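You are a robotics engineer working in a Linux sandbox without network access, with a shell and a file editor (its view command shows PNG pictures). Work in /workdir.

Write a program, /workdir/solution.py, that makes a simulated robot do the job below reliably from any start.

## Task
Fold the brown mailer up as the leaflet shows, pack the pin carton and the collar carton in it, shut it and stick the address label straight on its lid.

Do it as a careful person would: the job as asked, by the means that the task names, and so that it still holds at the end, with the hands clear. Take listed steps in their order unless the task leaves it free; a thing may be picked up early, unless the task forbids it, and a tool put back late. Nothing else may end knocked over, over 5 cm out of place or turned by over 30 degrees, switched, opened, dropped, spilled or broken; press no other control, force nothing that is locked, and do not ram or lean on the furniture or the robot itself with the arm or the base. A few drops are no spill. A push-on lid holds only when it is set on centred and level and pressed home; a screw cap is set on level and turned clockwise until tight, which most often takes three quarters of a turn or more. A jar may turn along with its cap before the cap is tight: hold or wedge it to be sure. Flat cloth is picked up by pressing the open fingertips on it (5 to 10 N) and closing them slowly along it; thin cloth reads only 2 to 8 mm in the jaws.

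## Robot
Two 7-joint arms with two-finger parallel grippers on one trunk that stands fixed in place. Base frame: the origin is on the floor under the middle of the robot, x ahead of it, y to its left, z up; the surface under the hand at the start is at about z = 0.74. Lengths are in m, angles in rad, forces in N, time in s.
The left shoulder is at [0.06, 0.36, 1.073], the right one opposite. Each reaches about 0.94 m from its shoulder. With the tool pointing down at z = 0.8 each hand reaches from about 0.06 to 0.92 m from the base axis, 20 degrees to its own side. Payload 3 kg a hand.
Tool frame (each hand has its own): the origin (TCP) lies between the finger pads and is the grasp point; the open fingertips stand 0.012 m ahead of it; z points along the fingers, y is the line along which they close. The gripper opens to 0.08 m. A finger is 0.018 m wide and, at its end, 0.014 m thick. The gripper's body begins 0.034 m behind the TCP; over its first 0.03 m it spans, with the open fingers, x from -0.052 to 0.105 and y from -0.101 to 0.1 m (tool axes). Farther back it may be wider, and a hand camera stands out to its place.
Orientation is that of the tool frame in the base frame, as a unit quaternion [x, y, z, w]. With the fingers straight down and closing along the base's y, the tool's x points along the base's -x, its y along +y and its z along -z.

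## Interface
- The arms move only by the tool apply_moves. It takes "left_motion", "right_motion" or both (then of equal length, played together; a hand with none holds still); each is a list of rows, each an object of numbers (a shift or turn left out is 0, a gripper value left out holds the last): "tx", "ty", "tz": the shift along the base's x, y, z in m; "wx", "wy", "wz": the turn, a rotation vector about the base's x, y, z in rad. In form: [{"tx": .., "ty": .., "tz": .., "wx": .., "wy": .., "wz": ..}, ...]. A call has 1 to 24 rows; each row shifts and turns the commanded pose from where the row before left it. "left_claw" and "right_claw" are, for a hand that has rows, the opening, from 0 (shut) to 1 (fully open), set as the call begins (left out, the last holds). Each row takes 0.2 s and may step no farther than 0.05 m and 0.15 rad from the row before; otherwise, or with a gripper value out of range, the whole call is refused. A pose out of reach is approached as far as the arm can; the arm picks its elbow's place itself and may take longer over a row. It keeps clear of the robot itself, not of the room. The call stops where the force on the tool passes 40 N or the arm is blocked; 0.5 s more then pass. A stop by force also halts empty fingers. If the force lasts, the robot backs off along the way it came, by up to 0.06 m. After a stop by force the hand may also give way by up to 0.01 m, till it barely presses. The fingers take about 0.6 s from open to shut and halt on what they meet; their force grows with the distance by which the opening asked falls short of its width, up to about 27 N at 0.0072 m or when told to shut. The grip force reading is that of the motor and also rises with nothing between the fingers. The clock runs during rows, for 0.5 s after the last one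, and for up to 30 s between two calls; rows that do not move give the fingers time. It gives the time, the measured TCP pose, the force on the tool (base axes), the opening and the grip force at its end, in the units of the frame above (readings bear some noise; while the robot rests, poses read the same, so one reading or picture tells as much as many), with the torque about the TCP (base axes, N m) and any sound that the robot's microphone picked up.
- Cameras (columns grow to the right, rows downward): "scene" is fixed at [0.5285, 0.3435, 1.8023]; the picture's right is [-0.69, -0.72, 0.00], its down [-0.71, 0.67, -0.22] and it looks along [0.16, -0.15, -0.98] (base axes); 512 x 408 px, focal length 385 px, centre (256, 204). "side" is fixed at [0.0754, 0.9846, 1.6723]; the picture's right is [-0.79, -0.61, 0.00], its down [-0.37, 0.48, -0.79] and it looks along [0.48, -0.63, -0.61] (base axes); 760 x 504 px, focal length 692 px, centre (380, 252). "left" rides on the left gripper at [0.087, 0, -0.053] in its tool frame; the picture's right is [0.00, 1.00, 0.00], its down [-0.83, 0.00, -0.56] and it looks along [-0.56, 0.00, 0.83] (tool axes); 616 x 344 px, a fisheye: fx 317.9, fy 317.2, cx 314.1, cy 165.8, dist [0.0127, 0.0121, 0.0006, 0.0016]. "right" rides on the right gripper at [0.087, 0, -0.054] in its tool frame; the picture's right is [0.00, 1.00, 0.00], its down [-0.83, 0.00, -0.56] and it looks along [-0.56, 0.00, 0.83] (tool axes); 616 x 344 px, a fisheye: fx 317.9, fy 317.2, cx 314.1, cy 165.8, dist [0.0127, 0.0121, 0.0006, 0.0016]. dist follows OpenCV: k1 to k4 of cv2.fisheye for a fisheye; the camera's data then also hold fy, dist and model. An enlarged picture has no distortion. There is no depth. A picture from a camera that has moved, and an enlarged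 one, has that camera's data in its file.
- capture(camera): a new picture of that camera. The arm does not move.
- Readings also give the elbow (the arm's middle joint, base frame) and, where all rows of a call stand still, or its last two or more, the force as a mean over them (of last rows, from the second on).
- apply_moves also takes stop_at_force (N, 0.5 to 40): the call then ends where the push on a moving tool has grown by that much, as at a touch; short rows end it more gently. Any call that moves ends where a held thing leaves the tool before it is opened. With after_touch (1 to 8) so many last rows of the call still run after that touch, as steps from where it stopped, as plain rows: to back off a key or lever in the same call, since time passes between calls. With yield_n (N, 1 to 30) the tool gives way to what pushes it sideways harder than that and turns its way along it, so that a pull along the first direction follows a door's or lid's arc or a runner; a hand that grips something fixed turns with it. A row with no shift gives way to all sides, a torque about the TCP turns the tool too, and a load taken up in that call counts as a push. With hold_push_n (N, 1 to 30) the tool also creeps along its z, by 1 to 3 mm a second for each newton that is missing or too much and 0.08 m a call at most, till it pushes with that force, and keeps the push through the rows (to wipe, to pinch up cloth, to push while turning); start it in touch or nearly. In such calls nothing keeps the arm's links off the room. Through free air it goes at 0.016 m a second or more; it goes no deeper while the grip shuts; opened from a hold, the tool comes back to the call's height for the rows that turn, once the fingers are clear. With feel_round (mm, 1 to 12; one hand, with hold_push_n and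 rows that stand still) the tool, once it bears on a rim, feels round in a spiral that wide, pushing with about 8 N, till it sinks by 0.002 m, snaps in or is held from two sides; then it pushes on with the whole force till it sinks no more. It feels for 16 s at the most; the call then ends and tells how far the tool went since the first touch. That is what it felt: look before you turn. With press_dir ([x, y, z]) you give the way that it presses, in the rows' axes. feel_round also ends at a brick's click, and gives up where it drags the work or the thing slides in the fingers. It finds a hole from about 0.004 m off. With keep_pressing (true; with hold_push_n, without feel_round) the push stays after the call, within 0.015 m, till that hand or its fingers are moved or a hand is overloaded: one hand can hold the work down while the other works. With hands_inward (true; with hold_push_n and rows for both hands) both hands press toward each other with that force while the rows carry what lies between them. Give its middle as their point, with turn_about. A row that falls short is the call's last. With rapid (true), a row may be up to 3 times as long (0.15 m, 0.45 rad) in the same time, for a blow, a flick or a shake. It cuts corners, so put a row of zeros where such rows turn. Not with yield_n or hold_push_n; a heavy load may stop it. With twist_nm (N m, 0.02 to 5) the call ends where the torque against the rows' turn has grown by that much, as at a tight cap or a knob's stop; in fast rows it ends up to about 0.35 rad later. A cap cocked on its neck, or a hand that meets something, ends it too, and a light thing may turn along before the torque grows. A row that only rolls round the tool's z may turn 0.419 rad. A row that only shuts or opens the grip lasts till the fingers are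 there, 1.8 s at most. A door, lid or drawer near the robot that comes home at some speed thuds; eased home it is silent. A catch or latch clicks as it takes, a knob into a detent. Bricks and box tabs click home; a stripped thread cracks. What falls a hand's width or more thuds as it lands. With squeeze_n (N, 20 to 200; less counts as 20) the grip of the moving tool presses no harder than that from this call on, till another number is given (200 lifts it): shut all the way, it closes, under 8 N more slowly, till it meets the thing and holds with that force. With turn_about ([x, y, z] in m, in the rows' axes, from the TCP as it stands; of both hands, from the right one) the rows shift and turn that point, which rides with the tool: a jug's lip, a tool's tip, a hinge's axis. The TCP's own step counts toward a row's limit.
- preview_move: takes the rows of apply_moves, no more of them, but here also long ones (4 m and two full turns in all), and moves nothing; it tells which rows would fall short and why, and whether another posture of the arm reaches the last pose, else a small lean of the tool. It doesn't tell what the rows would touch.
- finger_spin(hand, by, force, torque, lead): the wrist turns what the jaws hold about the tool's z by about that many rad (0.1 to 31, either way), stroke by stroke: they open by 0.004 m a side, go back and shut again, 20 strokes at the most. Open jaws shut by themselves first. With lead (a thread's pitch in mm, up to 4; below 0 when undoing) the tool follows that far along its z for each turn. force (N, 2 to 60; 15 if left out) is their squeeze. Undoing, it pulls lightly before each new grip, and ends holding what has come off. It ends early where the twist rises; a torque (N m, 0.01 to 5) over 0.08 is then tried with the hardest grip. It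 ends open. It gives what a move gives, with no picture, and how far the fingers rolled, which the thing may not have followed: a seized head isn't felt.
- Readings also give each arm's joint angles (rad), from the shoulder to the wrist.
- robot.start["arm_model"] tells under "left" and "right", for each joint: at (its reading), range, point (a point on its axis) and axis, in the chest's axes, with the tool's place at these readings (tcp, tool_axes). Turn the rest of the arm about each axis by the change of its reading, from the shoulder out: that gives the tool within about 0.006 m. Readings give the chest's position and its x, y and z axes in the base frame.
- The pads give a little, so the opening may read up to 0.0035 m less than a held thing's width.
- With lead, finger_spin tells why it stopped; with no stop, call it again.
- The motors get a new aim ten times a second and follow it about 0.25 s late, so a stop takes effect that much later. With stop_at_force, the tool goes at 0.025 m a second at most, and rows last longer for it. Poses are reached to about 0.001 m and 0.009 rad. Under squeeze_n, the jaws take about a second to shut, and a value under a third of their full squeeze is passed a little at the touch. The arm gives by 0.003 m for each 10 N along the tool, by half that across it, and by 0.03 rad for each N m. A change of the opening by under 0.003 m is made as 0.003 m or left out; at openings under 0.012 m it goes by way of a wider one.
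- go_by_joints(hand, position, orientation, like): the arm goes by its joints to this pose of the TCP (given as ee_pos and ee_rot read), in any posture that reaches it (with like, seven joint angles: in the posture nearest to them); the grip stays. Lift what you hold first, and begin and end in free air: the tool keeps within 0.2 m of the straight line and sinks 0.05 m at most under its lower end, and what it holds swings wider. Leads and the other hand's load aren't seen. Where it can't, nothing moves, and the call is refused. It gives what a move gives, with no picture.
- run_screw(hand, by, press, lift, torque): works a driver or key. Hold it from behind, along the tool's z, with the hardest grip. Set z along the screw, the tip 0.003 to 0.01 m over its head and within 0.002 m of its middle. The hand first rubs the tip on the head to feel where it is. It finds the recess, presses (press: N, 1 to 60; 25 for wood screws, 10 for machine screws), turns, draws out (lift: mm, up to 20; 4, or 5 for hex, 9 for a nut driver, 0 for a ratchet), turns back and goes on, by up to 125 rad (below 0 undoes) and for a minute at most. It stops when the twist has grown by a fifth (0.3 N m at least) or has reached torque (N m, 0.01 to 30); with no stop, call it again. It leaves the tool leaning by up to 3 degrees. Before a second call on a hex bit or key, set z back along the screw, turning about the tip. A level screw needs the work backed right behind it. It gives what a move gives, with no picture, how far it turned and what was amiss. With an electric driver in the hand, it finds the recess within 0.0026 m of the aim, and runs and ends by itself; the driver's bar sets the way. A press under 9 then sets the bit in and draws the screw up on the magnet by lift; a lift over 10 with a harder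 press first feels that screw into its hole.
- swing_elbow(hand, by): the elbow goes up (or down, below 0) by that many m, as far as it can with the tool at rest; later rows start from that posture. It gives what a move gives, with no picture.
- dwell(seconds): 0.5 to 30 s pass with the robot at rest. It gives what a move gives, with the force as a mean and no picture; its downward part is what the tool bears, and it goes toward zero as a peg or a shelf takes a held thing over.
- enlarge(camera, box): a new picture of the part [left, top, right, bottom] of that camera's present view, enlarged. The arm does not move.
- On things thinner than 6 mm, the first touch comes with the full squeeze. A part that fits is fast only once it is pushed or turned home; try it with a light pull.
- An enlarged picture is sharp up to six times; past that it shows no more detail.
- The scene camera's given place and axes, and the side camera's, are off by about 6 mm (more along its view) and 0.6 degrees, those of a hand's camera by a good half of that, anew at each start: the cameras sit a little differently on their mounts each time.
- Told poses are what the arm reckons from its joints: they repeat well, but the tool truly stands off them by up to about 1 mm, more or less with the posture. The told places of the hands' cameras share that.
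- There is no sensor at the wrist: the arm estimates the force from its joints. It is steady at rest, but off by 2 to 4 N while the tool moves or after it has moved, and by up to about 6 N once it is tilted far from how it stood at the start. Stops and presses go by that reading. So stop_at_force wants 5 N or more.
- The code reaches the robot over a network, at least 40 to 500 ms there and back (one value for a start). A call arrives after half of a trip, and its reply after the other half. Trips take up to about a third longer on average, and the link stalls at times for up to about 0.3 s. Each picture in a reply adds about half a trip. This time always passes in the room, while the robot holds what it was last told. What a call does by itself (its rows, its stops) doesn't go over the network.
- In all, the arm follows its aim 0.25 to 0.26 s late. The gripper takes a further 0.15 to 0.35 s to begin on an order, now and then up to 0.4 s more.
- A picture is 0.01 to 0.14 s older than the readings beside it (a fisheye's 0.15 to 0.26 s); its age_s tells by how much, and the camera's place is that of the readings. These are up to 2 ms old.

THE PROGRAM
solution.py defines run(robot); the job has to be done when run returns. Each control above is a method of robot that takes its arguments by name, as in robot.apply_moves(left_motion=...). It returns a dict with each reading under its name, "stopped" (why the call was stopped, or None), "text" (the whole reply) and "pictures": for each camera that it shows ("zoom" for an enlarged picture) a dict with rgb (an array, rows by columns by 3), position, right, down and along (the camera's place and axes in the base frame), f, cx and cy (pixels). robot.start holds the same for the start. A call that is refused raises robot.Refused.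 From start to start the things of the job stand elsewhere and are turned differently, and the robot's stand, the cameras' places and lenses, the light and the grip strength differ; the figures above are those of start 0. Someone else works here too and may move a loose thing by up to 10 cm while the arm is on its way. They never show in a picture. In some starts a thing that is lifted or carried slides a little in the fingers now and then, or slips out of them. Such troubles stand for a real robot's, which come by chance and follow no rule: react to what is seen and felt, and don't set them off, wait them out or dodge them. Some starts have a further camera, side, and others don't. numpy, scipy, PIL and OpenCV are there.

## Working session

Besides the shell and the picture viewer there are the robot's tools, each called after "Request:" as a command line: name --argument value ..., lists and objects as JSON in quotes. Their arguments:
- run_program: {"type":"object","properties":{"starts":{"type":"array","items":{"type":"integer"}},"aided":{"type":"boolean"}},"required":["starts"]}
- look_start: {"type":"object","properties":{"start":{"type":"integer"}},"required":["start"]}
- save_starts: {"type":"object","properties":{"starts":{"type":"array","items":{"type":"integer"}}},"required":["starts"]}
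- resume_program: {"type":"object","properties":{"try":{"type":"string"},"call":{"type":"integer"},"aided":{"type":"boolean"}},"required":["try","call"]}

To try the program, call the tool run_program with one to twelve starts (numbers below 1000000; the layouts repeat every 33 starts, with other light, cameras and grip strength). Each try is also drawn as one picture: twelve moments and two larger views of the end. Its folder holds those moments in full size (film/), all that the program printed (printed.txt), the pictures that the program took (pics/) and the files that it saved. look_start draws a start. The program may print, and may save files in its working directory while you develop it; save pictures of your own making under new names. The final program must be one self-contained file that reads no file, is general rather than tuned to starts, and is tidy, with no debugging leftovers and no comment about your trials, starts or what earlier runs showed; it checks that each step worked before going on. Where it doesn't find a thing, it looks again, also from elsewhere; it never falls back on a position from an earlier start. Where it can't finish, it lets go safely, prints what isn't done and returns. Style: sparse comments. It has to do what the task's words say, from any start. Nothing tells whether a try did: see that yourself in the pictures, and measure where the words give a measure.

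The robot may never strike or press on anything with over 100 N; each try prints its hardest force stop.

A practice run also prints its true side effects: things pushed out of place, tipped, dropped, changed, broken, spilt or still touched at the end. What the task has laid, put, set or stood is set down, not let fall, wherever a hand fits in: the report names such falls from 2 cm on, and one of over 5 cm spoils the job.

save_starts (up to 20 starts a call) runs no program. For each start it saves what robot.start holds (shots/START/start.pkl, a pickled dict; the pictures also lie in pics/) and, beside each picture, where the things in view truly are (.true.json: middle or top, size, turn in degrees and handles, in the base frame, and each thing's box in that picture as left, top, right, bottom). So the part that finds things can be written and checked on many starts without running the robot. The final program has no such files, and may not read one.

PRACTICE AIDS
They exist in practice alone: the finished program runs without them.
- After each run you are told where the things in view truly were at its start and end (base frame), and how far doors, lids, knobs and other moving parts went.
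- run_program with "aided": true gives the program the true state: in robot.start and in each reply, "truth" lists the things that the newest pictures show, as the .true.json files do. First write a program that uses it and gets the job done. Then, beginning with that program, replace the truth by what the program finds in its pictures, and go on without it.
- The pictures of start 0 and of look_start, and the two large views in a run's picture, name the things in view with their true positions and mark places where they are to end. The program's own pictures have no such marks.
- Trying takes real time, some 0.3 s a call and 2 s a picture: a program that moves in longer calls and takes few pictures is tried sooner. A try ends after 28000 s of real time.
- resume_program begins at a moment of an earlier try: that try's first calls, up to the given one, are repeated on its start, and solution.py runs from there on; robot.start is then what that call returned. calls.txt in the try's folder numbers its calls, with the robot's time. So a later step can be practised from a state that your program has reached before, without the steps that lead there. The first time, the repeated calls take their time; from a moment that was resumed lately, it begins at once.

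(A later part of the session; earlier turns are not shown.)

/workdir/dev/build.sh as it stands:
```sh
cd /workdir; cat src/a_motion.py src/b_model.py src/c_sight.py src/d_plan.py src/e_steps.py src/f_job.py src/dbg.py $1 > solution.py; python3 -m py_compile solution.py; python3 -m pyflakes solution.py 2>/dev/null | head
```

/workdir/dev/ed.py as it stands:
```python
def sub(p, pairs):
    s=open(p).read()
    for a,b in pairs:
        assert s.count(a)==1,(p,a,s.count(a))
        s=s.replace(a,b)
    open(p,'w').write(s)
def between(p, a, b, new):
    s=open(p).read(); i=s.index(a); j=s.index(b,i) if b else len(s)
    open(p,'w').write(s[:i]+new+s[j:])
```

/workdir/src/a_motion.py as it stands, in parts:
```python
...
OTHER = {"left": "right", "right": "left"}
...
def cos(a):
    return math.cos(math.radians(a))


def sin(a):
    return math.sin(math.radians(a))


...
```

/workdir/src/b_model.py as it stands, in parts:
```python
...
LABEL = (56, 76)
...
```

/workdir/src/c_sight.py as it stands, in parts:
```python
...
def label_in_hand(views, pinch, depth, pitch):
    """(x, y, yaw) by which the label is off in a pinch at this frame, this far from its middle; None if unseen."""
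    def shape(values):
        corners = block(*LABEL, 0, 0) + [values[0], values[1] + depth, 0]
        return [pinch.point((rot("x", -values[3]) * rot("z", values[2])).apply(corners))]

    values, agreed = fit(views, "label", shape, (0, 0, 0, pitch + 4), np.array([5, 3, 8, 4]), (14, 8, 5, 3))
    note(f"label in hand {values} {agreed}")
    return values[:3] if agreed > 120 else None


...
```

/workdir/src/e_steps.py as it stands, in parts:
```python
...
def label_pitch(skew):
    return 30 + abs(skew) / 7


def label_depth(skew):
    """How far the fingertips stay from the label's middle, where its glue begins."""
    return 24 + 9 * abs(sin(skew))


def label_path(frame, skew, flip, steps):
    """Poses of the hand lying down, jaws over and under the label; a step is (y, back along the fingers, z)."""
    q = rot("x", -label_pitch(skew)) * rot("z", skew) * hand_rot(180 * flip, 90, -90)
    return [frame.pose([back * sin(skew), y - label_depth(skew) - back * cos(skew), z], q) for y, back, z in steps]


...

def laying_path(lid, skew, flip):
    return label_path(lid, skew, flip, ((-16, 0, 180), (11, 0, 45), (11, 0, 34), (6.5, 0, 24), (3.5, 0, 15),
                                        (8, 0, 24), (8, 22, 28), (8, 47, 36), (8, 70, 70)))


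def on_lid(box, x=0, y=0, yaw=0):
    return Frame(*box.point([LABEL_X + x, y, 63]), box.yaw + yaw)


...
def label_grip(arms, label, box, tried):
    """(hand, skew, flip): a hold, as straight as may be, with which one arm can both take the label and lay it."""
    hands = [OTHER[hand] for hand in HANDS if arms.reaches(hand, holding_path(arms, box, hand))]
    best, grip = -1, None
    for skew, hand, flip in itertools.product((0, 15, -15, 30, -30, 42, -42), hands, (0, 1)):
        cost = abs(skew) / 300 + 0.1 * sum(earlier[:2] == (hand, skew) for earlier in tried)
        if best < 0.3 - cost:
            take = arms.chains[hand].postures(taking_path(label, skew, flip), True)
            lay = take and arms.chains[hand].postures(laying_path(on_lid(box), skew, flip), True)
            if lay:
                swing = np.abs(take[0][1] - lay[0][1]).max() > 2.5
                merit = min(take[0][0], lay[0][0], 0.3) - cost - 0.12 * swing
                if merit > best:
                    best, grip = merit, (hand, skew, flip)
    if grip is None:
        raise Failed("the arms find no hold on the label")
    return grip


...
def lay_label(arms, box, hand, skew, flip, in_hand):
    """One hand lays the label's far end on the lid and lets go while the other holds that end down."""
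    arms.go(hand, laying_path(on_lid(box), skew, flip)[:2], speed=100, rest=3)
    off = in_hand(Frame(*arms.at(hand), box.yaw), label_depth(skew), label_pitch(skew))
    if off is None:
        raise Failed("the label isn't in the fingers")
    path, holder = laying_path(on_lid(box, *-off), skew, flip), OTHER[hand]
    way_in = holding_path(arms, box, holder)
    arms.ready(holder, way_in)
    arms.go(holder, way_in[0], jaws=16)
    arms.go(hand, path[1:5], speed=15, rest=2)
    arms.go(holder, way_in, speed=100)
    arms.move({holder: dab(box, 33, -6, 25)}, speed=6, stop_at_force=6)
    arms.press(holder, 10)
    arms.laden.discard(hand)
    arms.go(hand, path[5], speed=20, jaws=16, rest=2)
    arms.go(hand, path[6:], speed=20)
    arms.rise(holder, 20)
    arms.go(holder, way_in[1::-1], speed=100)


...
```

```bash
cd /workdir; python3 - <<'E'
import sys; sys.path.insert(0,'dev')
from ed import *
between('src/e_steps.py','def laying_path(','def on_lid(','''def laying_path(lid, skew, flip, slope=None):
    """The label hangs from the fingers at this slope, so its far end lands first."""
    length, slope = label_depth(skew) + LABEL[1] / 2, slope or label_pitch(skew) + 4
    y, z = length * (1 - cos(slope)), length * sin(slope)
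    return label_path(lid, skew, flip, ((-16, 0, 180), (y, 0, z + 10), (y, 0, z), (6.5, 0, 24), (3.5, 0, 15),
                                        (8, 0, 24), (8, 22, 28), (8, 47, 36), (8, 70, 70)))


''')
sub('src/e_steps.py',[('return 30 + abs(skew) / 7','return 30 + max(abs(skew) / 7, abs(skew) / 3 - 7)'),('(0, 15, -15, 30, -30, 42, -42)','(0, 15, -15, 30, -30, 42, -42, 52, -52)'),
('laying_path(on_lid(box, *-off), skew, flip), OTHER[hand]','laying_path(on_lid(box, *-off[:3]), skew, flip, off[3]), OTHER[hand]'),
('cost = abs(skew) / 300 +','cost = abs(skew) / 400 +')])
sub('src/c_sight.py',[('return values[:3] if agreed > 120 else None','return values if agreed > 120 else None'),
('"""(x, y, yaw) by which the label is off in a pinch at this frame, this far from its middle; None if unseen."""','"""The label\'s (x, y, yaw, slope) in a pinch at this frame, this far from its middle; None if it isn\'t seen."""')])
E
bash dev/build.sh
```

```text
(no output)
```

Request:
run_program --starts '[1,3,16,32,2,4,6,27,28,12]' --aided true

```text
start 1: the program ran to its end; ended at 335 s after 172 calls; force stops 0; side effects: none; picture: runs/059_start1/film.png
truly, at the start (base frame, m): brown mailer middle [0.5, -0.035, 0.741], turned 119.0 degrees; pin carton middle [0.412, 0.279, 0.75], turned -164.0 degrees; brown mailer inside top [0.497, -0.037, 0.743], turned 119.0 degrees; collar carton middle [0.696, 0.303, 0.749], turned -18.0 degrees; address label middle [0.436, -0.372, 0.815], turned -86.0 degrees; brown mailer left wall top middle [0.575, -0.171, 0.741], turned to -0.0 degrees (shut 90.0, open 0.0); brown mailer left inner wall middle [0.592, -0.2, 0.741], turned to -0.0 degrees (shut 90.0, open 0.0); brown mailer left outer wall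 middle [0.558, -0.14, 0.741], turned to -0.0 degrees (shut 90.0, open 0.0); brown mailer left back ear middle [0.481, -0.169, 0.741], turned to 0.0 degrees (shut 90.0, open 0.0); brown mailer left front ear middle [0.624, -0.09, 0.741], turned to -0.0 degrees (shut 90.0, open 0.0); label feeder middle [0.481, -0.369, 0.777], turned -86.0 degrees; brown mailer left lid wing middle [0.405, -0.202, 0.741], turned to 0.0 degrees (shut 90.0, open 0.0); brown mailer back wall middle [0.428, -0.075, 0.741], turned to -0.0 degrees (shut 90.0, open 0.0); brown mailer front wall middle [0.573, 0.005, 0.741], turned to 0.0 degrees (shut 90.0, open 0.0); brown mailer right front ear middle [0.52, 0.099, 0.741], turned to -0.0 degrees (shut 90.0, open 0.0); brown mailer lid middle [0.356, -0.115, 0.741], turned to -0.0 degrees (shut 90.0, open 0.0)
truly, at the end (base frame, m): brown mailer middle [0.478, 0.051, 0.742], turned -2.0 degrees; pin carton middle [0.616, 0.565, 0.75], turned -180.0 degrees; brown mailer inside top [0.478, 0.055, 0.743], turned -2.0 degrees; collar carton middle [0.481, 0.563, 0.749], turned 0.0 degrees; address label middle [0.436, -0.372, 0.815], turned -86.0 degrees; label feeder middle [0.481, -0.369, 0.777], turned -86.0 degrees; brown mailer tuck flap middle [0.488, 0.293, 0.742], turned to -0.0 degrees (shut 90.0, open 0.0); brown mailer left lid wing middle [0.385, 0.22, 0.742], turned to 0.0 degrees (shut 90.0, open 0.0); brown mailer left front ear middle [0.37, -0.005, 0.771], turned to -19.9 degrees (shut 90.0, open 0.0); brown mailer front wall middle [0.476, -0.001, 0.773], turned to 87.4 degrees (shut 90.0, open 0.0); brown mailer lid middle [0.485, 0.216, 0.742], turned to -0.0 degrees (shut 90.0, open 0.0); brown mailer left back ear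 middle [0.374, 0.137, 0.742], turned to 0.0 degrees (shut 90.0, open 0.0); brown mailer right front ear middle [0.582, -0.014, 0.771], turned to -19.9 degrees (shut 90.0, open 0.0); brown mailer back wall middle [0.482, 0.135, 0.742], turned to 0.0 degrees (shut 90.0, open 0.0); brown mailer right lid wing middle [0.585, 0.211, 0.742], turned to 0.2 degrees (shut 90.0, open 0.0); brown mailer left outer wall middle [0.358, 0.056, 0.742], turned to 0.1 degrees (shut 90.0, open 0.0)
truly, parts that move: brown mailer left wall top turns from 90 (shut) to 0 (open) degrees: -0 at the start, -0 to 0.2 on the way, 0.2 at the end; brown mailer left inner wall turns from 90 (shut) to 0 (open) degrees: -0 at the start, -0 to 0.1 on the way, 0.1 at the end; brown mailer left outer wall turns from 90 (shut) to 0 (open) degrees: -0 at the start, -0 to 0.1 on the way, 0.1 at the end; brown mailer left back ear turns from 90 (shut) to 0 (open) degrees: 0 at the start, 0 to 0 on the way, 0 at the end; brown mailer left front ear turns from 90 (shut) to 0 (open) degrees: -0 at the start, -44.8 to 0.1 on the way, -19.9 at the end; brown mailer left lid wing turns from 90 (shut) to 0 (open) degrees: 0 at the start, 0 to 0 on the way, 0 at the end; brown mailer back wall turns from 90 (shut) to 0 (open) degrees: -0 at the start, -0 to 0.2 on the way, 0 at the end; brown mailer front wall turns from 90 (shut) to 0 (open) degrees: 0 at the start, 0 to 151.3 on the way, 87.4 at the end

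start 3: the program ran to its end; ended at 504 s after 242 calls; force stops 0; side effects: none; picture: runs/059_start3/film.png
truly, at the start (base frame, m): brown mailer middle [0.609, 0.137, 0.741], turned -115.0 degrees; pin carton middle [0.682, 0.469, 0.75], turned -78.0 degrees; brown mailer inside top [0.613, 0.135, 0.743], turned -115.0 degrees; collar carton middle [0.784, 0.421, 0.749], turned 118.0 degrees; address label middle [0.71, -0.268, 0.815], turned -66.0 degrees; brown mailer right inner wall middle [0.529, -0.034, 0.741], turned to -0.0 degrees (shut 90.0, open 0.0); brown mailer right wall top middle [0.543, -0.004, 0.741], turned to -0.0 degrees (shut 90.0, open 0.0); brown mailer right outer wall middle [0.558, 0.028, 0.741], turned to -0.0 degrees (shut 90.0, open 0.0); brown mailer right front ear middle [0.49, 0.074, 0.741], turned to -0.0 degrees (shut 90.0, open 0.0); brown mailer left front ear middle [0.581, 0.269, 0.741], turned to -0.0 degrees (shut 90.0, open 0.0); brown mailer right back ear middle [0.637, 0.005, 0.741], turned to 0.0 degrees (shut 90.0, open 0.0); brown mailer front wall middle [0.534, 0.172, 0.741], turned to 0.0 degrees (shut 90.0, open 0.0); brown mailer left outer wall middle [0.66, 0.245, 0.741], turned to -0.0 degrees (shut 90.0, open 0.0); brown mailer left wall top middle [0.674, 0.277, 0.741], turned to -0.0 degrees (shut 90.0, open 0.0); brown mailer left inner wall middle [0.689, 0.308, 0.741], turned to -0.0 degrees (shut 90.0, open 0.0); brown mailer right lid wing middle [0.716, -0.023, 0.741], turned to 0.0 degrees (shut 90.0, open 0.0)
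truly, at the end (base frame, m): brown mailer middle [0.554, 0.082, 0.741], turned -90.0 degrees; pin carton middle [0.575, 0.595, 0.75], turned 0.0 degrees; brown mailer inside top [0.558, 0.082, 0.743], turned -90.0 degrees; collar carton middle [0.71, 0.596, 0.749], turned 180.0 degrees; address label middle [0.71, -0.268, 0.815], turned -66.0 degrees; brown mailer right lid wing middle [0.635, -0.018, 0.85], turned to 0.1 degrees (shut 90.0, open 0.0); brown mailer left lid wing middle [0.636, 0.182, 0.85], turned to 0.1 degrees (shut 90.0, open 0.0); brown mailer right inner wall middle [0.554, -0.107, 0.742], turned to 0.0 degrees (shut 90.0, open 0.0); brown mailer left inner wall middle [0.555, 0.271, 0.742], turned to 0.2 degrees (shut 90.0, open 0.0); brown mailer right front ear middle [0.496, -0.025, 0.771], turned to -12.6 degrees (shut 90.0, open 0.0); brown mailer left front ear middle [0.496, 0.189, 0.771], turned to -12.6 degrees (shut 90.0, open 0.0); brown mailer right wall top middle [0.554, -0.073, 0.742], turned to 0.1 degrees (shut 90.0, open 0.0); brown mailer left wall top middle [0.555, 0.237, 0.742], turned to -0.0 degrees (shut 90.0, open 0.0); brown mailer tuck flap middle [0.626, 0.082, 0.917], turned to 61.7 degrees (shut 90.0, open 0.0); brown mailer right outer wall middle [0.554, -0.038, 0.742], turned to 0.3 degrees (shut 90.0, open 0.0); brown mailer left outer wall middle [0.555, 0.202, 0.742], turned to 0.3 degrees (shut 90.0, open 0.0)
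truly, parts that move: brown mailer right inner wall turns from 90 (shut) to 0 (open) degrees: -0 at the start, -0 to 0.1 on the way, 0 at the end; brown mailer right wall top turns from 90 (shut) to 0 (open) degrees: -0 at the start, -0 to 0.3 on the way, 0.1 at the end; brown mailer right outer wall turns from 90 (shut) to 0 (open) degrees: -0 at the start, -0 to 0.3 on the way, 0.3 at the end; brown mailer right front ear turns from 90 (shut) to 0 (open) degrees: -0 at the start, -28.2 to 0.1 on the way, -12.6 at the end; brown mailer left front ear turns from 90 (shut) to 0 (open) degrees: -0 at the start, -28.2 to 0.1 on the way, -12.6 at the end; brown mailer right back ear turns from 90 (shut) to 0 (open) degrees: 0 at the start, -23.4 to 0 on the way, -9.1 at the end; brown mailer front wall turns from 90 (shut) to 0 (open) degrees: 0 at the start, 0 to 147.2 on the way, 86 at the end; brown mailer left outer wall turns from 90 (shut) to 0 (open) degrees: -0 at the start, -1.8 to 0.8 on the way, 0.3 at the end

start 16: the program ran to its end; ended at 1400 s after 644 calls; force stops 1, the hardest at 40 N; side effects: none; picture: runs/059_start16/film.png
truly, at the start (base frame, m): brown mailer middle [0.489, 0.067, 0.741], turned -105.0 degrees; pin carton middle [0.475, 0.474, 0.75], turned -140.0 degrees; brown mailer inside top [0.493, 0.066, 0.743], turned -105.0 degrees; collar carton middle [0.687, 0.289, 0.749], turned -47.0 degrees; address label middle [0.484, -0.216, 0.815], turned -73.0 degrees; label feeder middle [0.527, -0.203, 0.777], turned -73.0 degrees; brown mailer right back ear middle [0.539, -0.058, 0.741], turned to 0.0 degrees (shut 90.0, open 0.0); brown mailer right lid wing middle [0.621, -0.073, 0.741], turned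 to 0.0 degrees (shut 90.0, open 0.0); brown mailer right wall top middle [0.448, -0.082, 0.741], turned to -0.0 degrees (shut 90.0, open 0.0); brown mailer right outer wall middle [0.457, -0.049, 0.741], turned to -0.0 degrees (shut 90.0, open 0.0); brown mailer right inner wall middle [0.439, -0.115, 0.741], turned to -0.0 degrees (shut 90.0, open 0.0); brown mailer back wall middle [0.569, 0.045, 0.741], turned to -0.0 degrees (shut 90.0, open 0.0); brown mailer lid middle [0.647, 0.024, 0.741], turned to -0.0 degrees (shut 90.0, open 0.0); brown mailer left inner wall middle [0.539, 0.249, 0.741], turned to -0.0 degrees (shut 90.0, open 0.0); brown mailer tuck flap middle [0.722, 0.003, 0.741], turned to -0.0 degrees (shut 90.0, open 0.0); brown mailer left wall top middle [0.53, 0.217, 0.741], turned to -0.0 degrees (shut 90.0, open 0.0)
truly, at the end (base frame, m): brown mailer middle [0.521, 0.211, 0.741], turned -89.0 degrees; pin carton middle [0.519, 0.236, 0.753], turned -180.0 degrees; brown mailer inside top [0.525, 0.211, 0.743], turned -89.0 degrees; collar carton middle [0.521, 0.183, 0.752], turned 1.0 degrees; address label middle [0.523, 0.193, 0.804], turned -88.0 degrees; brown mailer left wall top middle [0.519, 0.296, 0.804], turned to 92.0 degrees (shut 90.0, open 0.0); brown mailer left front ear middle [0.49, 0.295, 0.772], turned to 89.4 degrees (shut 90.0, open 0.0); brown mailer left outer wall middle [0.519, 0.299, 0.773], turned to 89.6 degrees (shut 90.0, open 0.0); brown mailer left inner wall middle [0.519, 0.292, 0.774], turned to 87.4 degrees (shut 90.0, open 0.0); brown mailer left lid wing middle [0.521, 0.286, 0.779], turned to 93.3 degrees (shut 90.0, open 0.0)
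truly, parts that move: brown mailer right back ear turns from 90 (shut) to 0 (open) degrees: 0 at the start, -27.8 to 150.9 on the way, 89.5 at the end; brown mailer right lid wing turns from 90 (shut) to 0 (open) degrees: 0 at the start, -1.5 to 158.1 on the way, 91.6 at the end; brown mailer right wall top turns from 90 (shut) to 0 (open) degrees: -0 at the start, -0.4 to 98.1 on the way, 89.8 at the end; brown mailer right outer wall turns from 90 (shut) to 0 (open) degrees: -0 at the start, -0.1 to 90.4 on the way, 89.6 at the end; brown mailer right inner wall turns from 90 (shut) to 0 (open) degrees: -0 at the start, -0 to 113.7 on the way, 89.5 at the end; brown mailer back wall turns from 90 (shut) to 0 (open) degrees: -0 at the start, -0.1 to 148.4 on the way, 91.2 at the end; brown mailer lid turns from 90 (shut) to 0 (open) degrees: -0 at the start, -3.6 to 91.5 on the way, 91.5 at the end; brown mailer left inner wall turns from 90 (shut) to 0 (open) degrees: -0 at the start, -0 to 113.3 on the way, 87.4 at the end

start 32: the program ran to its end; ended at 1446 s after 680 calls; force stops 2, the hardest at 44 N; side effects: none; picture: runs/059_start32/film.png
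truly, at the start (base frame, m): brown mailer middle [0.525, 0.106, 0.741], turned 147.0 degrees; pin carton middle [0.667, 0.398, 0.75], turned 56.0 degrees; brown mailer inside top [0.522, 0.102, 0.743], turned 147.0 degrees; collar carton middle [0.465, 0.355, 0.749], turned 161.0 degrees; address label middle [0.695, -0.353, 0.815], turned -60.0 degrees; brown mailer left lid wing middle [0.519, -0.087, 0.741], turned to 0.0 degrees (shut 90.0, open 0.0); brown mailer left back ear middle [0.57, -0.021, 0.741], turned to 0.0 degrees (shut 90.0, open 0.0); brown mailer right front ear middle [0.479, 0.233, 0.741], turned to -0.0 degrees (shut 90.0, open 0.0); brown mailer left inner wall middle [0.683, 0.003, 0.741], turned to -0.0 degrees (shut 90.0, open 0.0); brown mailer left wall top middle [0.654, 0.021, 0.741], turned to -0.0 degrees (shut 90.0, open 0.0); brown mailer left outer wall middle [0.625, 0.04, 0.741], turned to -0.0 degrees (shut 90.0, open 0.0); brown mailer front wall middle [0.57, 0.175, 0.741], turned to 0.0 degrees (shut 90.0, open 0.0); brown mailer lid middle [0.435, -0.032, 0.741], turned to -0.0 degrees (shut 90.0, open 0.0); brown mailer back wall middle [0.479, 0.036, 0.741], turned to -0.0 degrees (shut 90.0, open 0.0); label feeder middle [0.734, -0.331, 0.777], turned -60.0 degrees; brown mailer tuck flap middle [0.393, -0.097, 0.741], turned to -0.0 degrees (shut 90.0, open 0.0)
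truly, at the end (base frame, m): brown mailer middle [0.561, 0.011, 0.741], turned -88.0 degrees; pin carton middle [0.56, 0.038, 0.753], turned -178.0 degrees; brown mailer inside top [0.565, 0.011, 0.743], turned -88.0 degrees; collar carton middle [0.563, -0.018, 0.752], turned -178.0 degrees; address label middle [0.562, -0.006, 0.804], turned -87.0 degrees
truly, parts that move: brown mailer left lid wing turns from 90 (shut) to 0 (open) degrees: 0 at the start, 0 to 160 on the way, 93.8 at the end; brown mailer left back ear turns from 90 (shut) to 0 (open) degrees: 0 at the start, -25.9 to 150.1 on the way, 89.5 at the end; brown mailer right front ear turns from 90 (shut) to 0 (open) degrees: -0 at the start, -34.4 to 149.7 on the way, 89.4 at the end; brown mailer left inner wall turns from 90 (shut) to 0 (open) degrees: -0 at the start, -0 to 113.6 on the way, 89.6 at the end; brown mailer left wall top turns from 90 (shut) to 0 (open) degrees: -0 at the start, -0.5 to 98.2 on the way, 89.8 at the end; brown mailer left outer wall turns from 90 (shut) to 0 (open) degrees: -0 at the start, -1.8 to 90.4 on the way, 89.6 at the end; brown mailer front wall turns from 90 (shut) to 0 (open) degrees: 0 at the start, 0 to 148.7 on the way, 89.2 at the end; brown mailer lid turns from 90 (shut) to 0 (open) degrees: -0 at the start, -7.2 to 91.5 on the way, 91.5 at the end

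start 2: the program ran to its end; ended at 1461 s after 656 calls; force stops 0; side effects: none; picture: runs/059_start2/film.png
truly, at the start (base frame, m): brown mailer middle [0.637, 0.24, 0.741], turned -171.0 degrees; pin carton middle [0.539, 0.488, 0.75], turned 40.0 degrees; brown mailer inside top [0.637, 0.236, 0.743], turned -171.0 degrees; collar carton middle [0.634, 0.409, 0.749], turned 93.0 degrees; address label middle [0.787, -0.199, 0.815], turned -61.0 degrees; brown mailer right lid wing middle [0.564, 0.062, 0.741], turned to 0.0 degrees (shut 90.0, open 0.0); brown mailer right back ear middle [0.543, 0.142, 0.741], turned to 0.0 degrees (shut 90.0, open 0.0); brown mailer right front ear middle [0.518, 0.303, 0.741], turned to -0.0 degrees (shut 90.0, open 0.0); brown mailer tuck flap middle [0.675, 0.0, 0.741], turned to -0.0 degrees (shut 90.0, open 0.0); brown mailer lid middle [0.663, 0.077, 0.741], turned to -0.0 degrees (shut 90.0, open 0.0); brown mailer right inner wall middle [0.45, 0.21, 0.741], turned to -0.0 degrees (shut 90.0, open 0.0); brown mailer right wall top middle [0.484, 0.215, 0.741], turned to -0.0 degrees (shut 90.0, open 0.0); brown mailer front wall middle [0.624, 0.321, 0.741], turned to 0.0 degrees (shut 90.0, open 0.0); brown mailer right outer wall middle [0.518, 0.221, 0.741], turned to -0.0 degrees (shut 90.0, open 0.0); brown mailer back wall middle [0.65, 0.157, 0.741], turned to -0.0 degrees (shut 90.0, open 0.0); brown mailer left lid wing middle [0.761, 0.093, 0.741], turned to 0.0 degrees (shut 90.0, open 0.0)
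truly, at the end (base frame, m): brown mailer middle [0.556, 0.029, 0.741], turned -88.0 degrees; pin carton middle [0.554, 0.056, 0.753], turned 2.0 degrees; brown mailer inside top [0.56, 0.029, 0.743], turned -88.0 degrees; collar carton middle [0.557, 0.002, 0.752], turned -178.0 degrees; address label middle [0.556, 0.012, 0.804], turned -88.0 degrees
truly, parts that move: brown mailer right lid wing turns from 90 (shut) to 0 (open) degrees: 0 at the start, 0 to 159.1 on the way, 92.6 at the end; brown mailer right back ear turns from 90 (shut) to 0 (open) degrees: 0 at the start, -24.8 to 149.4 on the way, 89.5 at the end; brown mailer right front ear turns from 90 (shut) to 0 (open) degrees: -0 at the start, -38.5 to 153 on the way, 89.4 at the end; brown mailer tuck flap turns from 90 (shut) to 0 (open) degrees: -0 at the start, -0 to 112.7 on the way, 88.1 at the end; brown mailer lid turns from 90 (shut) to 0 (open) degrees: -0 at the start, -3.4 to 91.5 on the way, 91.5 at the end; brown mailer right inner wall turns from 90 (shut) to 0 (open) degrees: -0 at the start, -0 to 111.1 on the way, 89 at the end; brown mailer right wall top turns from 90 (shut) to 0 (open) degrees: -0 at the start, -0.5 to 97.1 on the way, 90.3 at the end; brown mailer front wall turns from 90 (shut) to 0 (open) degrees: 0 at the start, 0 to 149.7 on the way, 89.2 at the end

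start 4: the program ran to its end; ended at 386 s after 197 calls; force stops 0; side effects: none; picture: runs/059_start4/film.png
truly, at the start (base frame, m): brown mailer middle [0.617, -0.047, 0.742], turned 149.0 degrees; pin carton middle [0.542, 0.286, 0.75], turned 29.0 degrees; brown mailer inside top [0.615, -0.05, 0.743], turned 149.0 degrees; collar carton middle [0.516, 0.395, 0.749], turned 51.0 degrees; address label middle [0.648, -0.369, 0.815], turned -87.0 degrees; brown mailer lid middle [0.533, -0.188, 0.742], turned to 0.0 degrees (shut 90.0, open 0.0); brown mailer tuck flap middle [0.493, -0.255, 0.742], turned to -0.0 degrees (shut 90.0, open 0.0); brown mailer right front ear middle [0.566, 0.079, 0.742], turned to -0.0 degrees (shut 90.0, open 0.0); brown mailer right lid wing middle [0.447, -0.137, 0.742], turned to -0.0 degrees (shut 90.0, open 0.0); brown mailer right inner wall middle [0.455, 0.05, 0.742], turned to 0.0 degrees (shut 90.0, open 0.0); brown mailer right wall top middle [0.484, 0.033, 0.742], turned to 0.0 degrees (shut 90.0, open 0.0); brown mailer back wall middle [0.574, -0.118, 0.741], turned to 0.0 degrees (shut 90.0, open 0.0); brown mailer right back ear middle [0.483, -0.062, 0.741], turned to 0.0 degrees (shut 90.0, open 0.0); brown mailer right outer wall middle [0.514, 0.015, 0.742], turned to 0.1 degrees (shut 90.0, open 0.0); brown mailer left lid wing middle [0.619, -0.239, 0.742], turned to 0.0 degrees (shut 90.0, open 0.0); brown mailer left back ear middle [0.667, -0.172, 0.741], turned to 0.0 degrees (shut 90.0, open 0.0)
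truly, at the end (base frame, m): brown mailer middle [0.517, 0.065, 0.742], turned 4.0 degrees; pin carton middle [0.621, 0.565, 0.75], turned 0.0 degrees; brown mailer inside top [0.517, 0.069, 0.743], turned 4.0 degrees; collar carton middle [0.485, 0.564, 0.749], turned 180.0 degrees; address label middle [0.648, -0.369, 0.815], turned -87.0 degrees; brown mailer tuck flap middle [0.5, 0.306, 0.742], turned to 0.0 degrees (shut 90.0, open 0.0); brown mailer left front ear middle [0.416, -0.004, 0.771], turned to -23.4 degrees (shut 90.0, open 0.0); brown mailer left lid wing middle [0.406, 0.222, 0.742], turned to 0.0 degrees (shut 90.0, open 0.0); brown mailer lid middle [0.506, 0.229, 0.742], turned to -0.0 degrees (shut 90.0, open 0.0); brown mailer front wall middle [0.521, 0.012, 0.773], turned to 88.2 degrees (shut 90.0, open 0.0); brown mailer right lid wing middle [0.606, 0.236, 0.742], turned to 0.3 degrees (shut 90.0, open 0.0); brown mailer left back ear middle [0.404, 0.139, 0.742], turned to 0.1 degrees (shut 90.0, open 0.0); brown mailer left outer wall middle [0.397, 0.056, 0.742], turned to 0.0 degrees (shut 90.0, open 0.0); brown mailer left wall top middle [0.363, 0.054, 0.742], turned to 0.2 degrees (shut 90.0, open 0.0); brown mailer left inner wall middle [0.329, 0.052, 0.742], turned to -0.0 degrees (shut 90.0, open 0.0); brown mailer back wall middle [0.511, 0.148, 0.742], turned to 0.0 degrees (shut 90.0, open 0.0)
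truly, parts that move: brown mailer lid turns from 90 (shut) to 0 (open) degrees: 0 at the start, 0 to 0 on the way, -0 at the end; brown mailer tuck flap turns from 90 (shut) to 0 (open) degrees: -0 at the start, -0 to -0 on the way, 0 at the end; brown mailer right front ear turns from 90 (shut) to 0 (open) degrees: -0 at the start, -51.3 to 0.3 on the way, -23.4 at the end; brown mailer right lid wing turns from 90 (shut) to 0 (open) degrees: -0 at the start, -0 to 0.3 on the way, 0.3 at the end; brown mailer right inner wall turns from 90 (shut) to 0 (open) degrees: 0 at the start, 0 to 0 on the way, 0 at the end; brown mailer right wall top turns from 90 (shut) to 0 (open) degrees: 0 at the start, 0 to 0 on the way, 0 at the end; brown mailer back wall turns from 90 (shut) to 0 (open) degrees: 0 at the start, 0 to 0.2 on the way, 0 at the end; brown mailer right back ear turns from 90 (shut) to 0 (open) degrees: 0 at the start, 0 to 0.2 on the way, 0.2 at the end

start 6: the program ran to its end; ended at 1409 s after 657 calls; force stops 1, the hardest at 40 N; side effects: none; picture: runs/059_start6/film.png
truly, at the start (base frame, m): brown mailer middle [0.513, 0.049, 0.741], turned -108.0 degrees; pin carton middle [0.611, 0.304, 0.75], turned -82.0 degrees; brown mailer inside top [0.516, 0.048, 0.743], turned -108.0 degrees; collar carton middle [0.604, 0.448, 0.749], turned 35.0 degrees; address label middle [0.675, -0.221, 0.815], turned -88.0 degrees; brown mailer right front ear middle [0.401, -0.027, 0.741], turned to -0.0 degrees (shut 90.0, open 0.0); brown mailer right outer wall middle [0.475, -0.065, 0.741], turned to -0.0 degrees (shut 90.0, open 0.0); brown mailer right wall top middle [0.464, -0.098, 0.741], turned to -0.0 degrees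 (shut 90.0, open 0.0); brown mailer right inner wall middle [0.453, -0.13, 0.741], turned to -0.0 degrees (shut 90.0, open 0.0); brown mailer front wall middle [0.434, 0.076, 0.741], turned to 0.0 degrees (shut 90.0, open 0.0); brown mailer left front ear middle [0.469, 0.177, 0.741], turned to -0.0 degrees (shut 90.0, open 0.0); brown mailer right back ear middle [0.556, -0.079, 0.741], turned to 0.0 degrees (shut 90.0, open 0.0); brown mailer left inner wall middle [0.572, 0.228, 0.741], turned to -0.0 degrees (shut 90.0, open 0.0); brown mailer left wall top middle [0.562, 0.196, 0.741], turned to -0.0 degrees (shut 90.0, open 0.0); brown mailer left outer wall middle [0.551, 0.163, 0.741], turned to -0.0 degrees (shut 90.0, open 0.0); brown mailer back wall middle [0.592, 0.023, 0.741], turned to -0.0 degrees (shut 90.0, open 0.0)
truly, at the end (base frame, m): brown mailer middle [0.532, 0.125, 0.741], turned -88.0 degrees; pin carton middle [0.53, 0.151, 0.753], turned 2.0 degrees; brown mailer inside top [0.536, 0.125, 0.743], turned -88.0 degrees; collar carton middle [0.535, 0.097, 0.752], turned 2.0 degrees; address label middle [0.535, 0.108, 0.804], turned -86.0 degrees
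truly, parts that move: brown mailer right front ear turns from 90 (shut) to 0 (open) degrees: -0 at the start, -46.4 to 151.1 on the way, 89.4 at the end; brown mailer right outer wall turns from 90 (shut) to 0 (open) degrees: -0 at the start, -0.1 to 90.4 on the way, 89.6 at the end; brown mailer right wall top turns from 90 (shut) to 0 (open) degrees: -0 at the start, -0.1 to 96.7 on the way, 90 at the end; brown mailer right inner wall turns from 90 (shut) to 0 (open) degrees: -0 at the start, -0 to 111.5 on the way, 89.4 at the end; brown mailer front wall turns from 90 (shut) to 0 (open) degrees: 0 at the start, 0 to 151.8 on the way, 89.2 at the end; brown mailer left front ear turns from 90 (shut) to 0 (open) degrees: -0 at the start, -46.4 to 150.6 on the way, 89.4 at the end; brown mailer right back ear turns from 90 (shut) to 0 (open) degrees: 0 at the start, -25.4 to 150.4 on the way, 89.5 at the end; brown mailer left inner wall turns from 90 (shut) to 0 (open) degrees: -0 at the start, -0 to 109.7 on the way, 87.1 at the end

start 27: the program ran to its end; ended at 401 s after 220 calls; force stops 7, the hardest at 40 N; side effects: none; picture: runs/059_start27/film.png
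truly, at the start (base frame, m): brown mailer middle [0.539, -0.177, 0.741], turned -34.0 degrees; pin carton middle [0.46, 0.176, 0.75], turned 136.0 degrees; brown mailer inside top [0.541, -0.173, 0.743], turned -34.0 degrees; collar carton middle [0.665, 0.209, 0.749], turned 32.0 degrees; address label middle [0.637, -0.387, 0.815], turned -101.0 degrees; brown mailer right front ear middle [0.583, -0.304, 0.741], turned to -0.0 degrees (shut 90.0, open 0.0); brown mailer front wall middle [0.493, -0.245, 0.741], turned to 0.0 degrees (shut 90.0, open 0.0); label feeder middle [0.682, -0.396, 0.777], turned -101.0 degrees; brown mailer right outer wall middle [0.639, -0.243, 0.741], turned to -0.0 degrees (shut 90.0, open 0.0); brown mailer right wall top middle [0.668, -0.262, 0.741], turned to -0.0 degrees (shut 90.0, open 0.0); brown mailer tuck flap middle [0.672, 0.025, 0.741], turned to -0.0 degrees (shut 90.0, open 0.0); brown mailer left front ear middle [0.404, -0.185, 0.741], turned to -0.0 degrees (shut 90.0, open 0.0); leaflet middle [0.892, 0.043, 0.873], turned -91.0 degrees; brown mailer right inner wall middle [0.696, -0.281, 0.741], turned to -0.0 degrees (shut 90.0, open 0.0); brown mailer left lid wing middle [0.546, 0.016, 0.741], turned to 0.0 degrees (shut 90.0, open 0.0); brown mailer left outer wall middle [0.439, -0.11, 0.741], turned to -0.0 degrees (shut 90.0, open 0.0)
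truly, at the end (base frame, m): brown mailer middle [0.524, -0.145, 0.742], turned -26.0 degrees; pin carton middle [0.62, 0.565, 0.75], turned 180.0 degrees; brown mailer inside top [0.526, -0.141, 0.743], turned -26.0 degrees; collar carton middle [0.485, 0.565, 0.749], turned 0.0 degrees; address label middle [0.637, -0.387, 0.815], turned -101.0 degrees; brown mailer right front ear middle [0.585, -0.265, 0.742], turned to 0.1 degrees (shut 90.0, open 0.0); label feeder middle [0.682, -0.396, 0.777], turned -101.0 degrees; brown mailer right wall top middle [0.663, -0.212, 0.742], turned to 0.0 degrees (shut 90.0, open 0.0); brown mailer right inner wall middle [0.694, -0.227, 0.742], turned to -0.0 degrees (shut 90.0, open 0.0); brown mailer right outer wall middle [0.632, -0.197, 0.742], turned to 0.1 degrees (shut 90.0, open 0.0); brown mailer front wall middle [0.488, -0.219, 0.742], turned to 0.0 degrees (shut 90.0, open 0.0); brown mailer right back ear middle [0.656, -0.118, 0.742], turned to 0.5 degrees (shut 90.0, open 0.0); brown mailer left back ear middle [0.463, -0.025, 0.742], turned to 0.0 degrees (shut 90.0, open 0.0); brown mailer left wall top middle [0.385, -0.078, 0.742], turned to 0.0 degrees (shut 90.0, open 0.0); brown mailer left outer wall middle [0.416, -0.093, 0.742], turned to 0.0 degrees (shut 90.0, open 0.0); brown mailer left inner wall middle [0.354, -0.063, 0.742], turned to 0.0 degrees (shut 90.0, open 0.0)
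truly, parts that move: brown mailer right front ear turns from 90 (shut) to 0 (open) degrees: -0 at the start, -0 to 0.1 on the way, 0.1 at the end; brown mailer front wall turns from 90 (shut) to 0 (open) degrees: 0 at the start, 0 to 0 on the way, 0 at the end; brown mailer right outer wall turns from 90 (shut) to 0 (open) degrees: -0 at the start, -0 to 0.1 on the way, 0.1 at the end; brown mailer right wall top turns from 90 (shut) to 0 (open) degrees: -0 at the start, -0 to -0 on the way, 0 at the end; brown mailer tuck flap turns from 90 (shut) to 0 (open) degrees: -0 at the start, -0 to -0 on the way, -0 at the end; brown mailer left front ear turns from 90 (shut) to 0 (open) degrees: -0 at the start, -0 to -0 on the way, 0 at the end; brown mailer right inner wall turns from 90 (shut) to 0 (open) degrees: -0 at the start, -0 to -0 on the way, -0 at the end; brown mailer left lid wing turns from 90 (shut) to 0 (open) degrees: 0 at the start, 0 to 0 on the way, 0 at the end

start 28: the program ran to its end; ended at 1236 s after 615 calls; force stops 1, the hardest at 40 N; side effects: none; picture: runs/059_start28/film.png
truly, at the start (base frame, m): brown mailer middle [0.579, -0.011, 0.741], turned -34.0 degrees; pin carton middle [0.591, 0.329, 0.75], turned 95.0 degrees; brown mailer inside top [0.581, -0.008, 0.743], turned -34.0 degrees; collar carton middle [0.555, 0.467, 0.749], turned 70.0 degrees; address label middle [0.515, -0.244, 0.815], turned -102.0 degrees; label feeder middle [0.559, -0.253, 0.777], turned -102.0 degrees; brown mailer right front ear middle [0.622, -0.139, 0.741], turned to -0.0 degrees (shut 90.0, open 0.0); brown mailer front wall middle [0.533, -0.079, 0.741], turned to 0.0 degrees (shut 90.0, open 0.0); brown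 mailer right outer wall middle [0.678, -0.078, 0.741], turned to -0.0 degrees (shut 90.0, open 0.0); brown mailer right wall top middle [0.707, -0.098, 0.741], turned to -0.0 degrees (shut 90.0, open 0.0); brown mailer right inner wall middle [0.735, -0.117, 0.741], turned to -0.0 degrees (shut 90.0, open 0.0); brown mailer left lid wing middle [0.589, 0.181, 0.741], turned to 0.0 degrees (shut 90.0, open 0.0); brown mailer left back ear middle [0.536, 0.117, 0.741], turned to 0.0 degrees (shut 90.0, open 0.0); brown mailer left front ear middle [0.444, -0.018, 0.741], turned to -0.0 degrees (shut 90.0, open 0.0); brown mailer left inner wall middle [0.423, 0.095, 0.741], turned to -0.0 degrees (shut 90.0, open 0.0); brown mailer right back ear middle [0.714, -0.004, 0.741], turned to 0.0 degrees (shut 90.0, open 0.0)
truly, at the end (base frame, m): brown mailer middle [0.556, 0.186, 0.741], turned -91.0 degrees; pin carton middle [0.554, 0.212, 0.753], turned 178.0 degrees; brown mailer inside top [0.56, 0.186, 0.743], turned -91.0 degrees; collar carton middle [0.554, 0.159, 0.752], turned 178.0 degrees; address label middle [0.556, 0.169, 0.804], turned -91.0 degrees; label feeder middle [0.559, -0.253, 0.777], turned -102.0 degrees
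truly, parts that move: brown mailer right front ear turns from 90 (shut) to 0 (open) degrees: -0 at the start, -57.2 to 152 on the way, 89.4 at the end; brown mailer front wall turns from 90 (shut) to 0 (open) degrees: 0 at the start, 0 to 154.8 on the way, 89.2 at the end; brown mailer right outer wall turns from 90 (shut) to 0 (open) degrees: -0 at the start, -0.1 to 90.4 on the way, 89.6 at the end; brown mailer right wall top turns from 90 (shut) to 0 (open) degrees: -0 at the start, -0.5 to 95.9 on the way, 89.3 at the end; brown mailer right inner wall turns from 90 (shut) to 0 (open) degrees: -0 at the start, -0 to 110.9 on the way, 90.1 at the end; brown mailer left lid wing turns from 90 (shut) to 0 (open) degrees: 0 at the start, -0.1 to 162.2 on the way, 94.6 at the end; brown mailer left back ear turns from 90 (shut) to 0 (open) degrees: 0 at the start, -23.8 to 147.8 on the way, 89.5 at the end; brown mailer left front ear turns from 90 (shut) to 0 (open) degrees: -0 at the start, -57.2 to 151.1 on the way, 89.4 at the end

start 12: the program ran to its end; ended at 1272 s after 662 calls; force stops 0; side effects: none; picture: runs/059_start12/film.png
truly, at the start (base frame, m): brown mailer middle [0.508, 0.077, 0.741], turned -73.0 degrees; pin carton middle [0.564, 0.371, 0.75], turned -6.0 degrees; brown mailer inside top [0.512, 0.078, 0.743], turned -73.0 degrees; collar carton middle [0.746, 0.293, 0.749], turned -119.0 degrees; address label middle [0.609, -0.272, 0.815], turned -98.0 degrees; label feeder middle [0.653, -0.278, 0.777], turned -98.0 degrees; brown mailer left back ear middle [0.554, 0.203, 0.741], turned to 0.0 degrees (shut 90.0, open 0.0); brown mailer left inner wall middle [0.453, 0.257, 0.741], turned to -0.0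 degrees (shut 90.0, open 0.0); brown mailer left lid wing middle [0.636, 0.221, 0.741], turned to 0.0 degrees (shut 90.0, open 0.0); brown mailer left wall top middle [0.463, 0.225, 0.741], turned to -0.0 degrees (shut 90.0, open 0.0); brown mailer right inner wall middle [0.564, -0.104, 0.741], turned to -0.0 degrees (shut 90.0, open 0.0); brown mailer left outer wall middle [0.473, 0.191, 0.741], turned to -0.0 degrees (shut 90.0, open 0.0); brown mailer right wall top middle [0.554, -0.071, 0.741], turned to -0.0 degrees (shut 90.0, open 0.0); brown mailer right outer wall middle [0.544, -0.038, 0.741], turned to -0.0 degrees (shut 90.0, open 0.0); brown mailer right back ear middle [0.618, -0.002, 0.741], turned to 0.0 degrees (shut 90.0, open 0.0); brown mailer right front ear middle [0.462, -0.05, 0.741], turned to -0.0 degrees (shut 90.0, open 0.0)
truly, at the end (base frame, m): brown mailer middle [0.527, 0.095, 0.741], turned -91.0 degrees; pin carton middle [0.526, 0.122, 0.753], turned -2.0 degrees; brown mailer inside top [0.531, 0.095, 0.743], turned -91.0 degrees; collar carton middle [0.528, 0.067, 0.752], turned -1.0 degrees; address label middle [0.529, 0.077, 0.804], turned -91.0 degrees
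truly, parts that move: brown mailer left back ear turns from 90 (shut) to 0 (open) degrees: 0 at the start, -26.1 to 149.4 on the way, 89.5 at the end; brown mailer left inner wall turns from 90 (shut) to 0 (open) degrees: -0 at the start, -0 to 110.4 on the way, 89 at the end; brown mailer left lid wing turns from 90 (shut) to 0 (open) degrees: 0 at the start, 0 to 161.5 on the way, 94.1 at the end; brown mailer left wall top turns from 90 (shut) to 0 (open) degrees: -0 at the start, -0.9 to 98.2 on the way, 90.3 at the end; brown mailer right inner wall turns from 90 (shut) to 0 (open) degrees: -0 at the start, -0 to 111.9 on the way, 90.5 at the end; brown mailer left outer wall turns from 90 (shut) to 0 (open) degrees: -0 at the start, -1.9 to 90.4 on the way, 89.6 at the end; brown mailer right wall top turns from 90 (shut) to 0 (open) degrees: -0 at the start, -0.6 to 96.8 on the way, 88.8 at the end; brown mailer right outer wall turns from 90 (shut) to 0 (open) degrees: -0 at the start, -0.1 to 90.4 on the way, 89.6 at the end
```

```bash
cd /workdir; for s in 1 4 3 27; do echo "== $s"; grep -v '^\.$\|^ *$\|\] end \|\] \(raise\|turn\|roll\|fold\|shut\) [a-z ]*$' runs/059_start$s/printed.txt | sed 's/(the readings.*//; s/stopped in//; s/the force on the tool passed its//' | cut -c1-200 | tail -19; done
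```

```text
== 1
[25] survey t=30 blank [501. -35. 119.] err [ 1.   0.4 -0. ] cartons [([0.1, 0.6, 0.3]), ([ 1. ,  1.2, -0.6])] edge 302.0 places [([480.,  60.]), ([545.,  60.])] room 62 21
[55]   STOPPED ['fetch_carton']  row 13 (left hand): the held thing left the tool; the commanded pose is now the measured one
[55] set the pin carton aside: the left hand was stopped
[86]   look t=131 at [501. -35. 119.] err [ 0.9  0.3 -0. ] misfit [11] 
[86] slide {'left': ((133, 53.5, 1, 1), 180), 'right': ((-133, -53.5, -1, -1), 120)} [500.9 -34.7 119. ] [480.  60.   0.]
[116]   look t=204 at [478.  51.  -2.] err [ 0.4 -0.3 -0.3] misfit [38] 
[131]   edge 0.1 [ -3 -14   3] [-4  1 23] | [ -4 -18  10] [-3  2 23]
[147]   look t=269 at [479.  51.  -2.] err [ 0.9  0.4 -0.3] misfit [12, 5407, 2786, 1156, 109, 9160] fw=87 lfe=-20 rfe=-20
[147] raise the back wall: the right arm can't reach its work
[153]   look t=281 at [479.  51.  -2.] err [ 1.   0.3 -0.3] misfit [40844, 12, 4999, 18299, 29745, 12] fw=87 lfe=-20 rfe=-20
[153] raise the back wall: the right arm can't reach its work
[159]   look t=295 at [479.  51.  -2.] err [ 0.9  0.3 -0.3] misfit [40780, 12, 4914, 18318, 29720, 12] fw=87 lfe=-20 rfe=-20
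[159] raise the back wall: the right arm can't reach its work
[165]   look t=310 at [479.  51.  -2.] err [ 0.9  0.2 -0.3] misfit [40706, 12, 4877, 18393, 29727, 12] fw=87 lfe=-20 rfe=-20
[165] raise the back wall: the right arm can't reach its work
[171]   look t=324 at [479.  51.  -2.] err [ 0.9  0.2 -0.3] misfit [40647, 16, 4981, 18328, 29732, 16] fw=87 lfe=-20 rfe=-20
Stopped: couldn't raise the back wall. Not done: fold the mailer up, pack the cartons, shut the mailer, stick the label on.
[172] fw=87 lfe=-20 rfe=-20
== 4
[26] survey t=31 blank [617. -45. 149.] err [-0.1  1.6  0.3] cartons [([-0.6,  1.5, -0. ]), ([-0.4,  0.9,  1. ])] edge 350.0 places [([528.,  60.]), ([560.,   0.])] room 65 24
[33] set the collar carton aside: the fingers missed the collar carton
[82]   look t=128 at [617. -45. 149.] err [0.  1.5 0.3] misfit [31] 
[82] slide {'left': ((133, -53.5, 1, -1), 180), 'right': ((-133, 53.5, -1, 1), 150)} [617.  -45.5 149.3] [592.7 -76.4  51.1]
[113]   look t=194 at [586. -73.  53.] err [0.4 0.5 0.2] misfit [24] 
[113] slide {'left': ((72.7, 209, 1, 1), 180), 'right': ((-133, -53.5, -1, -1), 150)} [586.4 -72.5  53.2] [528.  60.   0.]
[141]   look t=253 at [517.  65.   4.] err [-0.3  0.8 -0.1] misfit [41] 
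[156]   edge 1.2 [ -2 -12   3] [-4  3 25] | [ -2 -17   9] [-4  4 24]
[172]   look t=318 at [517.  65.   4.] err [0.4 0.3 0. ] misfit [12, 5217, 2671, 1345, 247, 8516] fw=88 lfe=-23 rfe=-23
[172] raise the back wall: the right arm can't reach its work
[178]   look t=331 at [517.  65.   4.] err [0.4 0.4 0. ] misfit [40085, 24, 5167, 25992, 30486, 24] fw=88 lfe=-23 rfe=-23
[178] raise the back wall: the right arm can't reach its work
[184]   look t=344 at [517.  65.   4.] err [0.4 0.3 0.1] misfit [40355, 24, 5137, 26065, 30516, 24] fw=88 lfe=-23 rfe=-23
[184] raise the back wall: the right arm can't reach its work
[190]   look t=360 at [517.  65.   4.] err [0.4 0.4 0. ] misfit [40316, 24, 5123, 26182, 30507, 24] fw=88 lfe=-23 rfe=-23
[190] raise the back wall: the right arm can't reach its work
[196]   look t=374 at [517.  65.   4.] err [0.4 0.4 0. ] misfit [40349, 24, 5191, 26018, 30524, 24] fw=88 lfe=-23 rfe=-23
Stopped: couldn't raise the back wall. Not done: fold the mailer up, pack the cartons, shut the mailer, stick the label on.
[197] fw=88 lfe=-23 rfe=-23
== 3
[32] set the pin carton aside: the fingers missed the pin carton
[74]   look t=127 at [ 610.  137. -115.] err [0.5 0.2 0.2] misfit [43] 
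[74] slide {'left': ((-133, 53.5, -1, 1), 180), 'right': ((133, -53.5, 1, -1), 180)} [ 609.5  137.2 -114.8] [655.8  85.5 -19.8]
[101]   look t=188 at [652.  85. -21.] err [1.3 0.3 0.1] misfit [55] 
[101] slide {'left': ((72.7, 209, 1, 1), 180), 'right': ((-133, -53.5, -1, -1), 180)} [652.3  85.3 -20.9] [678.  90.   0.]
[125]   look t=234 at [677.  86.  -0.] err [ 0.6 -0.1 -0. ] misfit [45] 
[140]   edge 1.0 [ -1 -10   2] [-5  0 24] | [0 0 0] [-5  0 23]
[156]   look t=300 at [678.  86.   0.] err [0.8 0.5 0.1] misfit [5, 5742, 2785, 2048, 26, 9497] fw=86 lfe=-13 rfe=-13
[171]   edge 0.4 [ 1 10 -1] [-2 -7 30] | [4 8 2] [-2 -7 30]
[191]   look t=396 at [678.  86.  -1.] err [1.  0.5 0.4] misfit [0, 37230, 26253, 19446, 14319, 42284] bw=85 fw=84 lbe=-9 lfe=-13 lid=5 rbe=-9 rfe=-13 tf=19
[196]    unmoved [6848. 1134.]
[196] drag: the mailer has moved
[209]   look t=442 at [678.  85.  -0.] err [1.2 0.3 0.5] misfit [1385] bw=72 fw=84 lbe=-9 lfe=-13 lid=5 rbe=-9 rfe=-13 tf=62
[214]    unmoved [  0. 223.]
[226]   look t=480 at [555.  83. -90.] err [1.5 0.7 0.1] misfit [2537] bw=72 fw=86 lbe=-9 lfe=-13 lid=5 rbe=-9 rfe=-13 tf=62
[233]   look t=489 at [556.  83. -90.] err [1.5 0.6 0.1] misfit [2545] bw=72 fw=86 lbe=-9 lfe=-13 lid=5 rbe=-9 rfe=-13 tf=62
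[240]   look t=497 at [555.  83. -90.] err [1.5 0.6 0.1] misfit [2513] bw=72 fw=86 lbe=-9 lfe=-13 lid=5 rbe=-9 rfe=-13 tf=62
Stopped: the mailer doesn't look as it should. Not done: fold the mailer up, pack the cartons, shut the mailer, stick the label on.
[242] bw=72 fw=86 lbe=-9 lfe=-13 lid=5 rbe=-9 rfe=-13 tf=62
== 27
[134] slide: the right hand was stopped
[147]   look t=256 at [ 524. -145.  -26.] err [-0.2  0.1 -0.2] misfit [30] 
[147] slide {'left': ((-133, 53.5, -1, 1), 180), 'right': ((133, -53.5, 1, -1), 120)} [ 523.8 -144.9  -26.2] [528.  60.  -0.]
[153]   STOPPED ['slide_blank']  row 5 (right hand):  limit at 40 N 
[153] slide: the right hand was stopped
[166]   look t=294 at [ 524. -145.  -26.] err [-0.2  0.2 -0.1] misfit [35] 
[166] slide {'left': ((-133, 53.5, -1, 1), 180), 'right': ((133, -53.5, 1, -1), 120)} [ 523.8 -144.8  -26.1] [528.  60.   0.]
[172]   STOPPED ['slide_blank']  row 5 (right hand):  limit at 40 N 
[172] slide: the right hand was stopped
[185]   look t=331 at [ 524. -145.  -26.] err [-0.2  0.1 -0.1] misfit [36] 
[185] slide {'left': ((-133, 53.5, -1, 1), 180), 'right': ((133, -53.5, 1, -1), 120)} [ 523.8 -144.9  -26.1] [528.  60.  -0.]
[191]   STOPPED ['slide_blank']  row 5 (right hand):  limit at 40 N 
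[191] slide: the right hand was stopped
[204]   look t=368 at [ 524. -145.  -26.] err [-0.1  0.2 -0.2] misfit [33] 
[204] slide {'left': ((-133, 53.5, -1, 1), 180), 'right': ((133, -53.5, 1, -1), 120)} [ 523.9 -144.8  -26.2] [528.  60.   0.]
[210]   STOPPED ['slide_blank']  row 5 (right hand):  limit at 40 N 
[210] slide: the right hand was stopped
Stopped: couldn't slide the blank into reach. Not done: fold the mailer up, pack the cartons, shut the mailer, stick the label on.
[220] 
```

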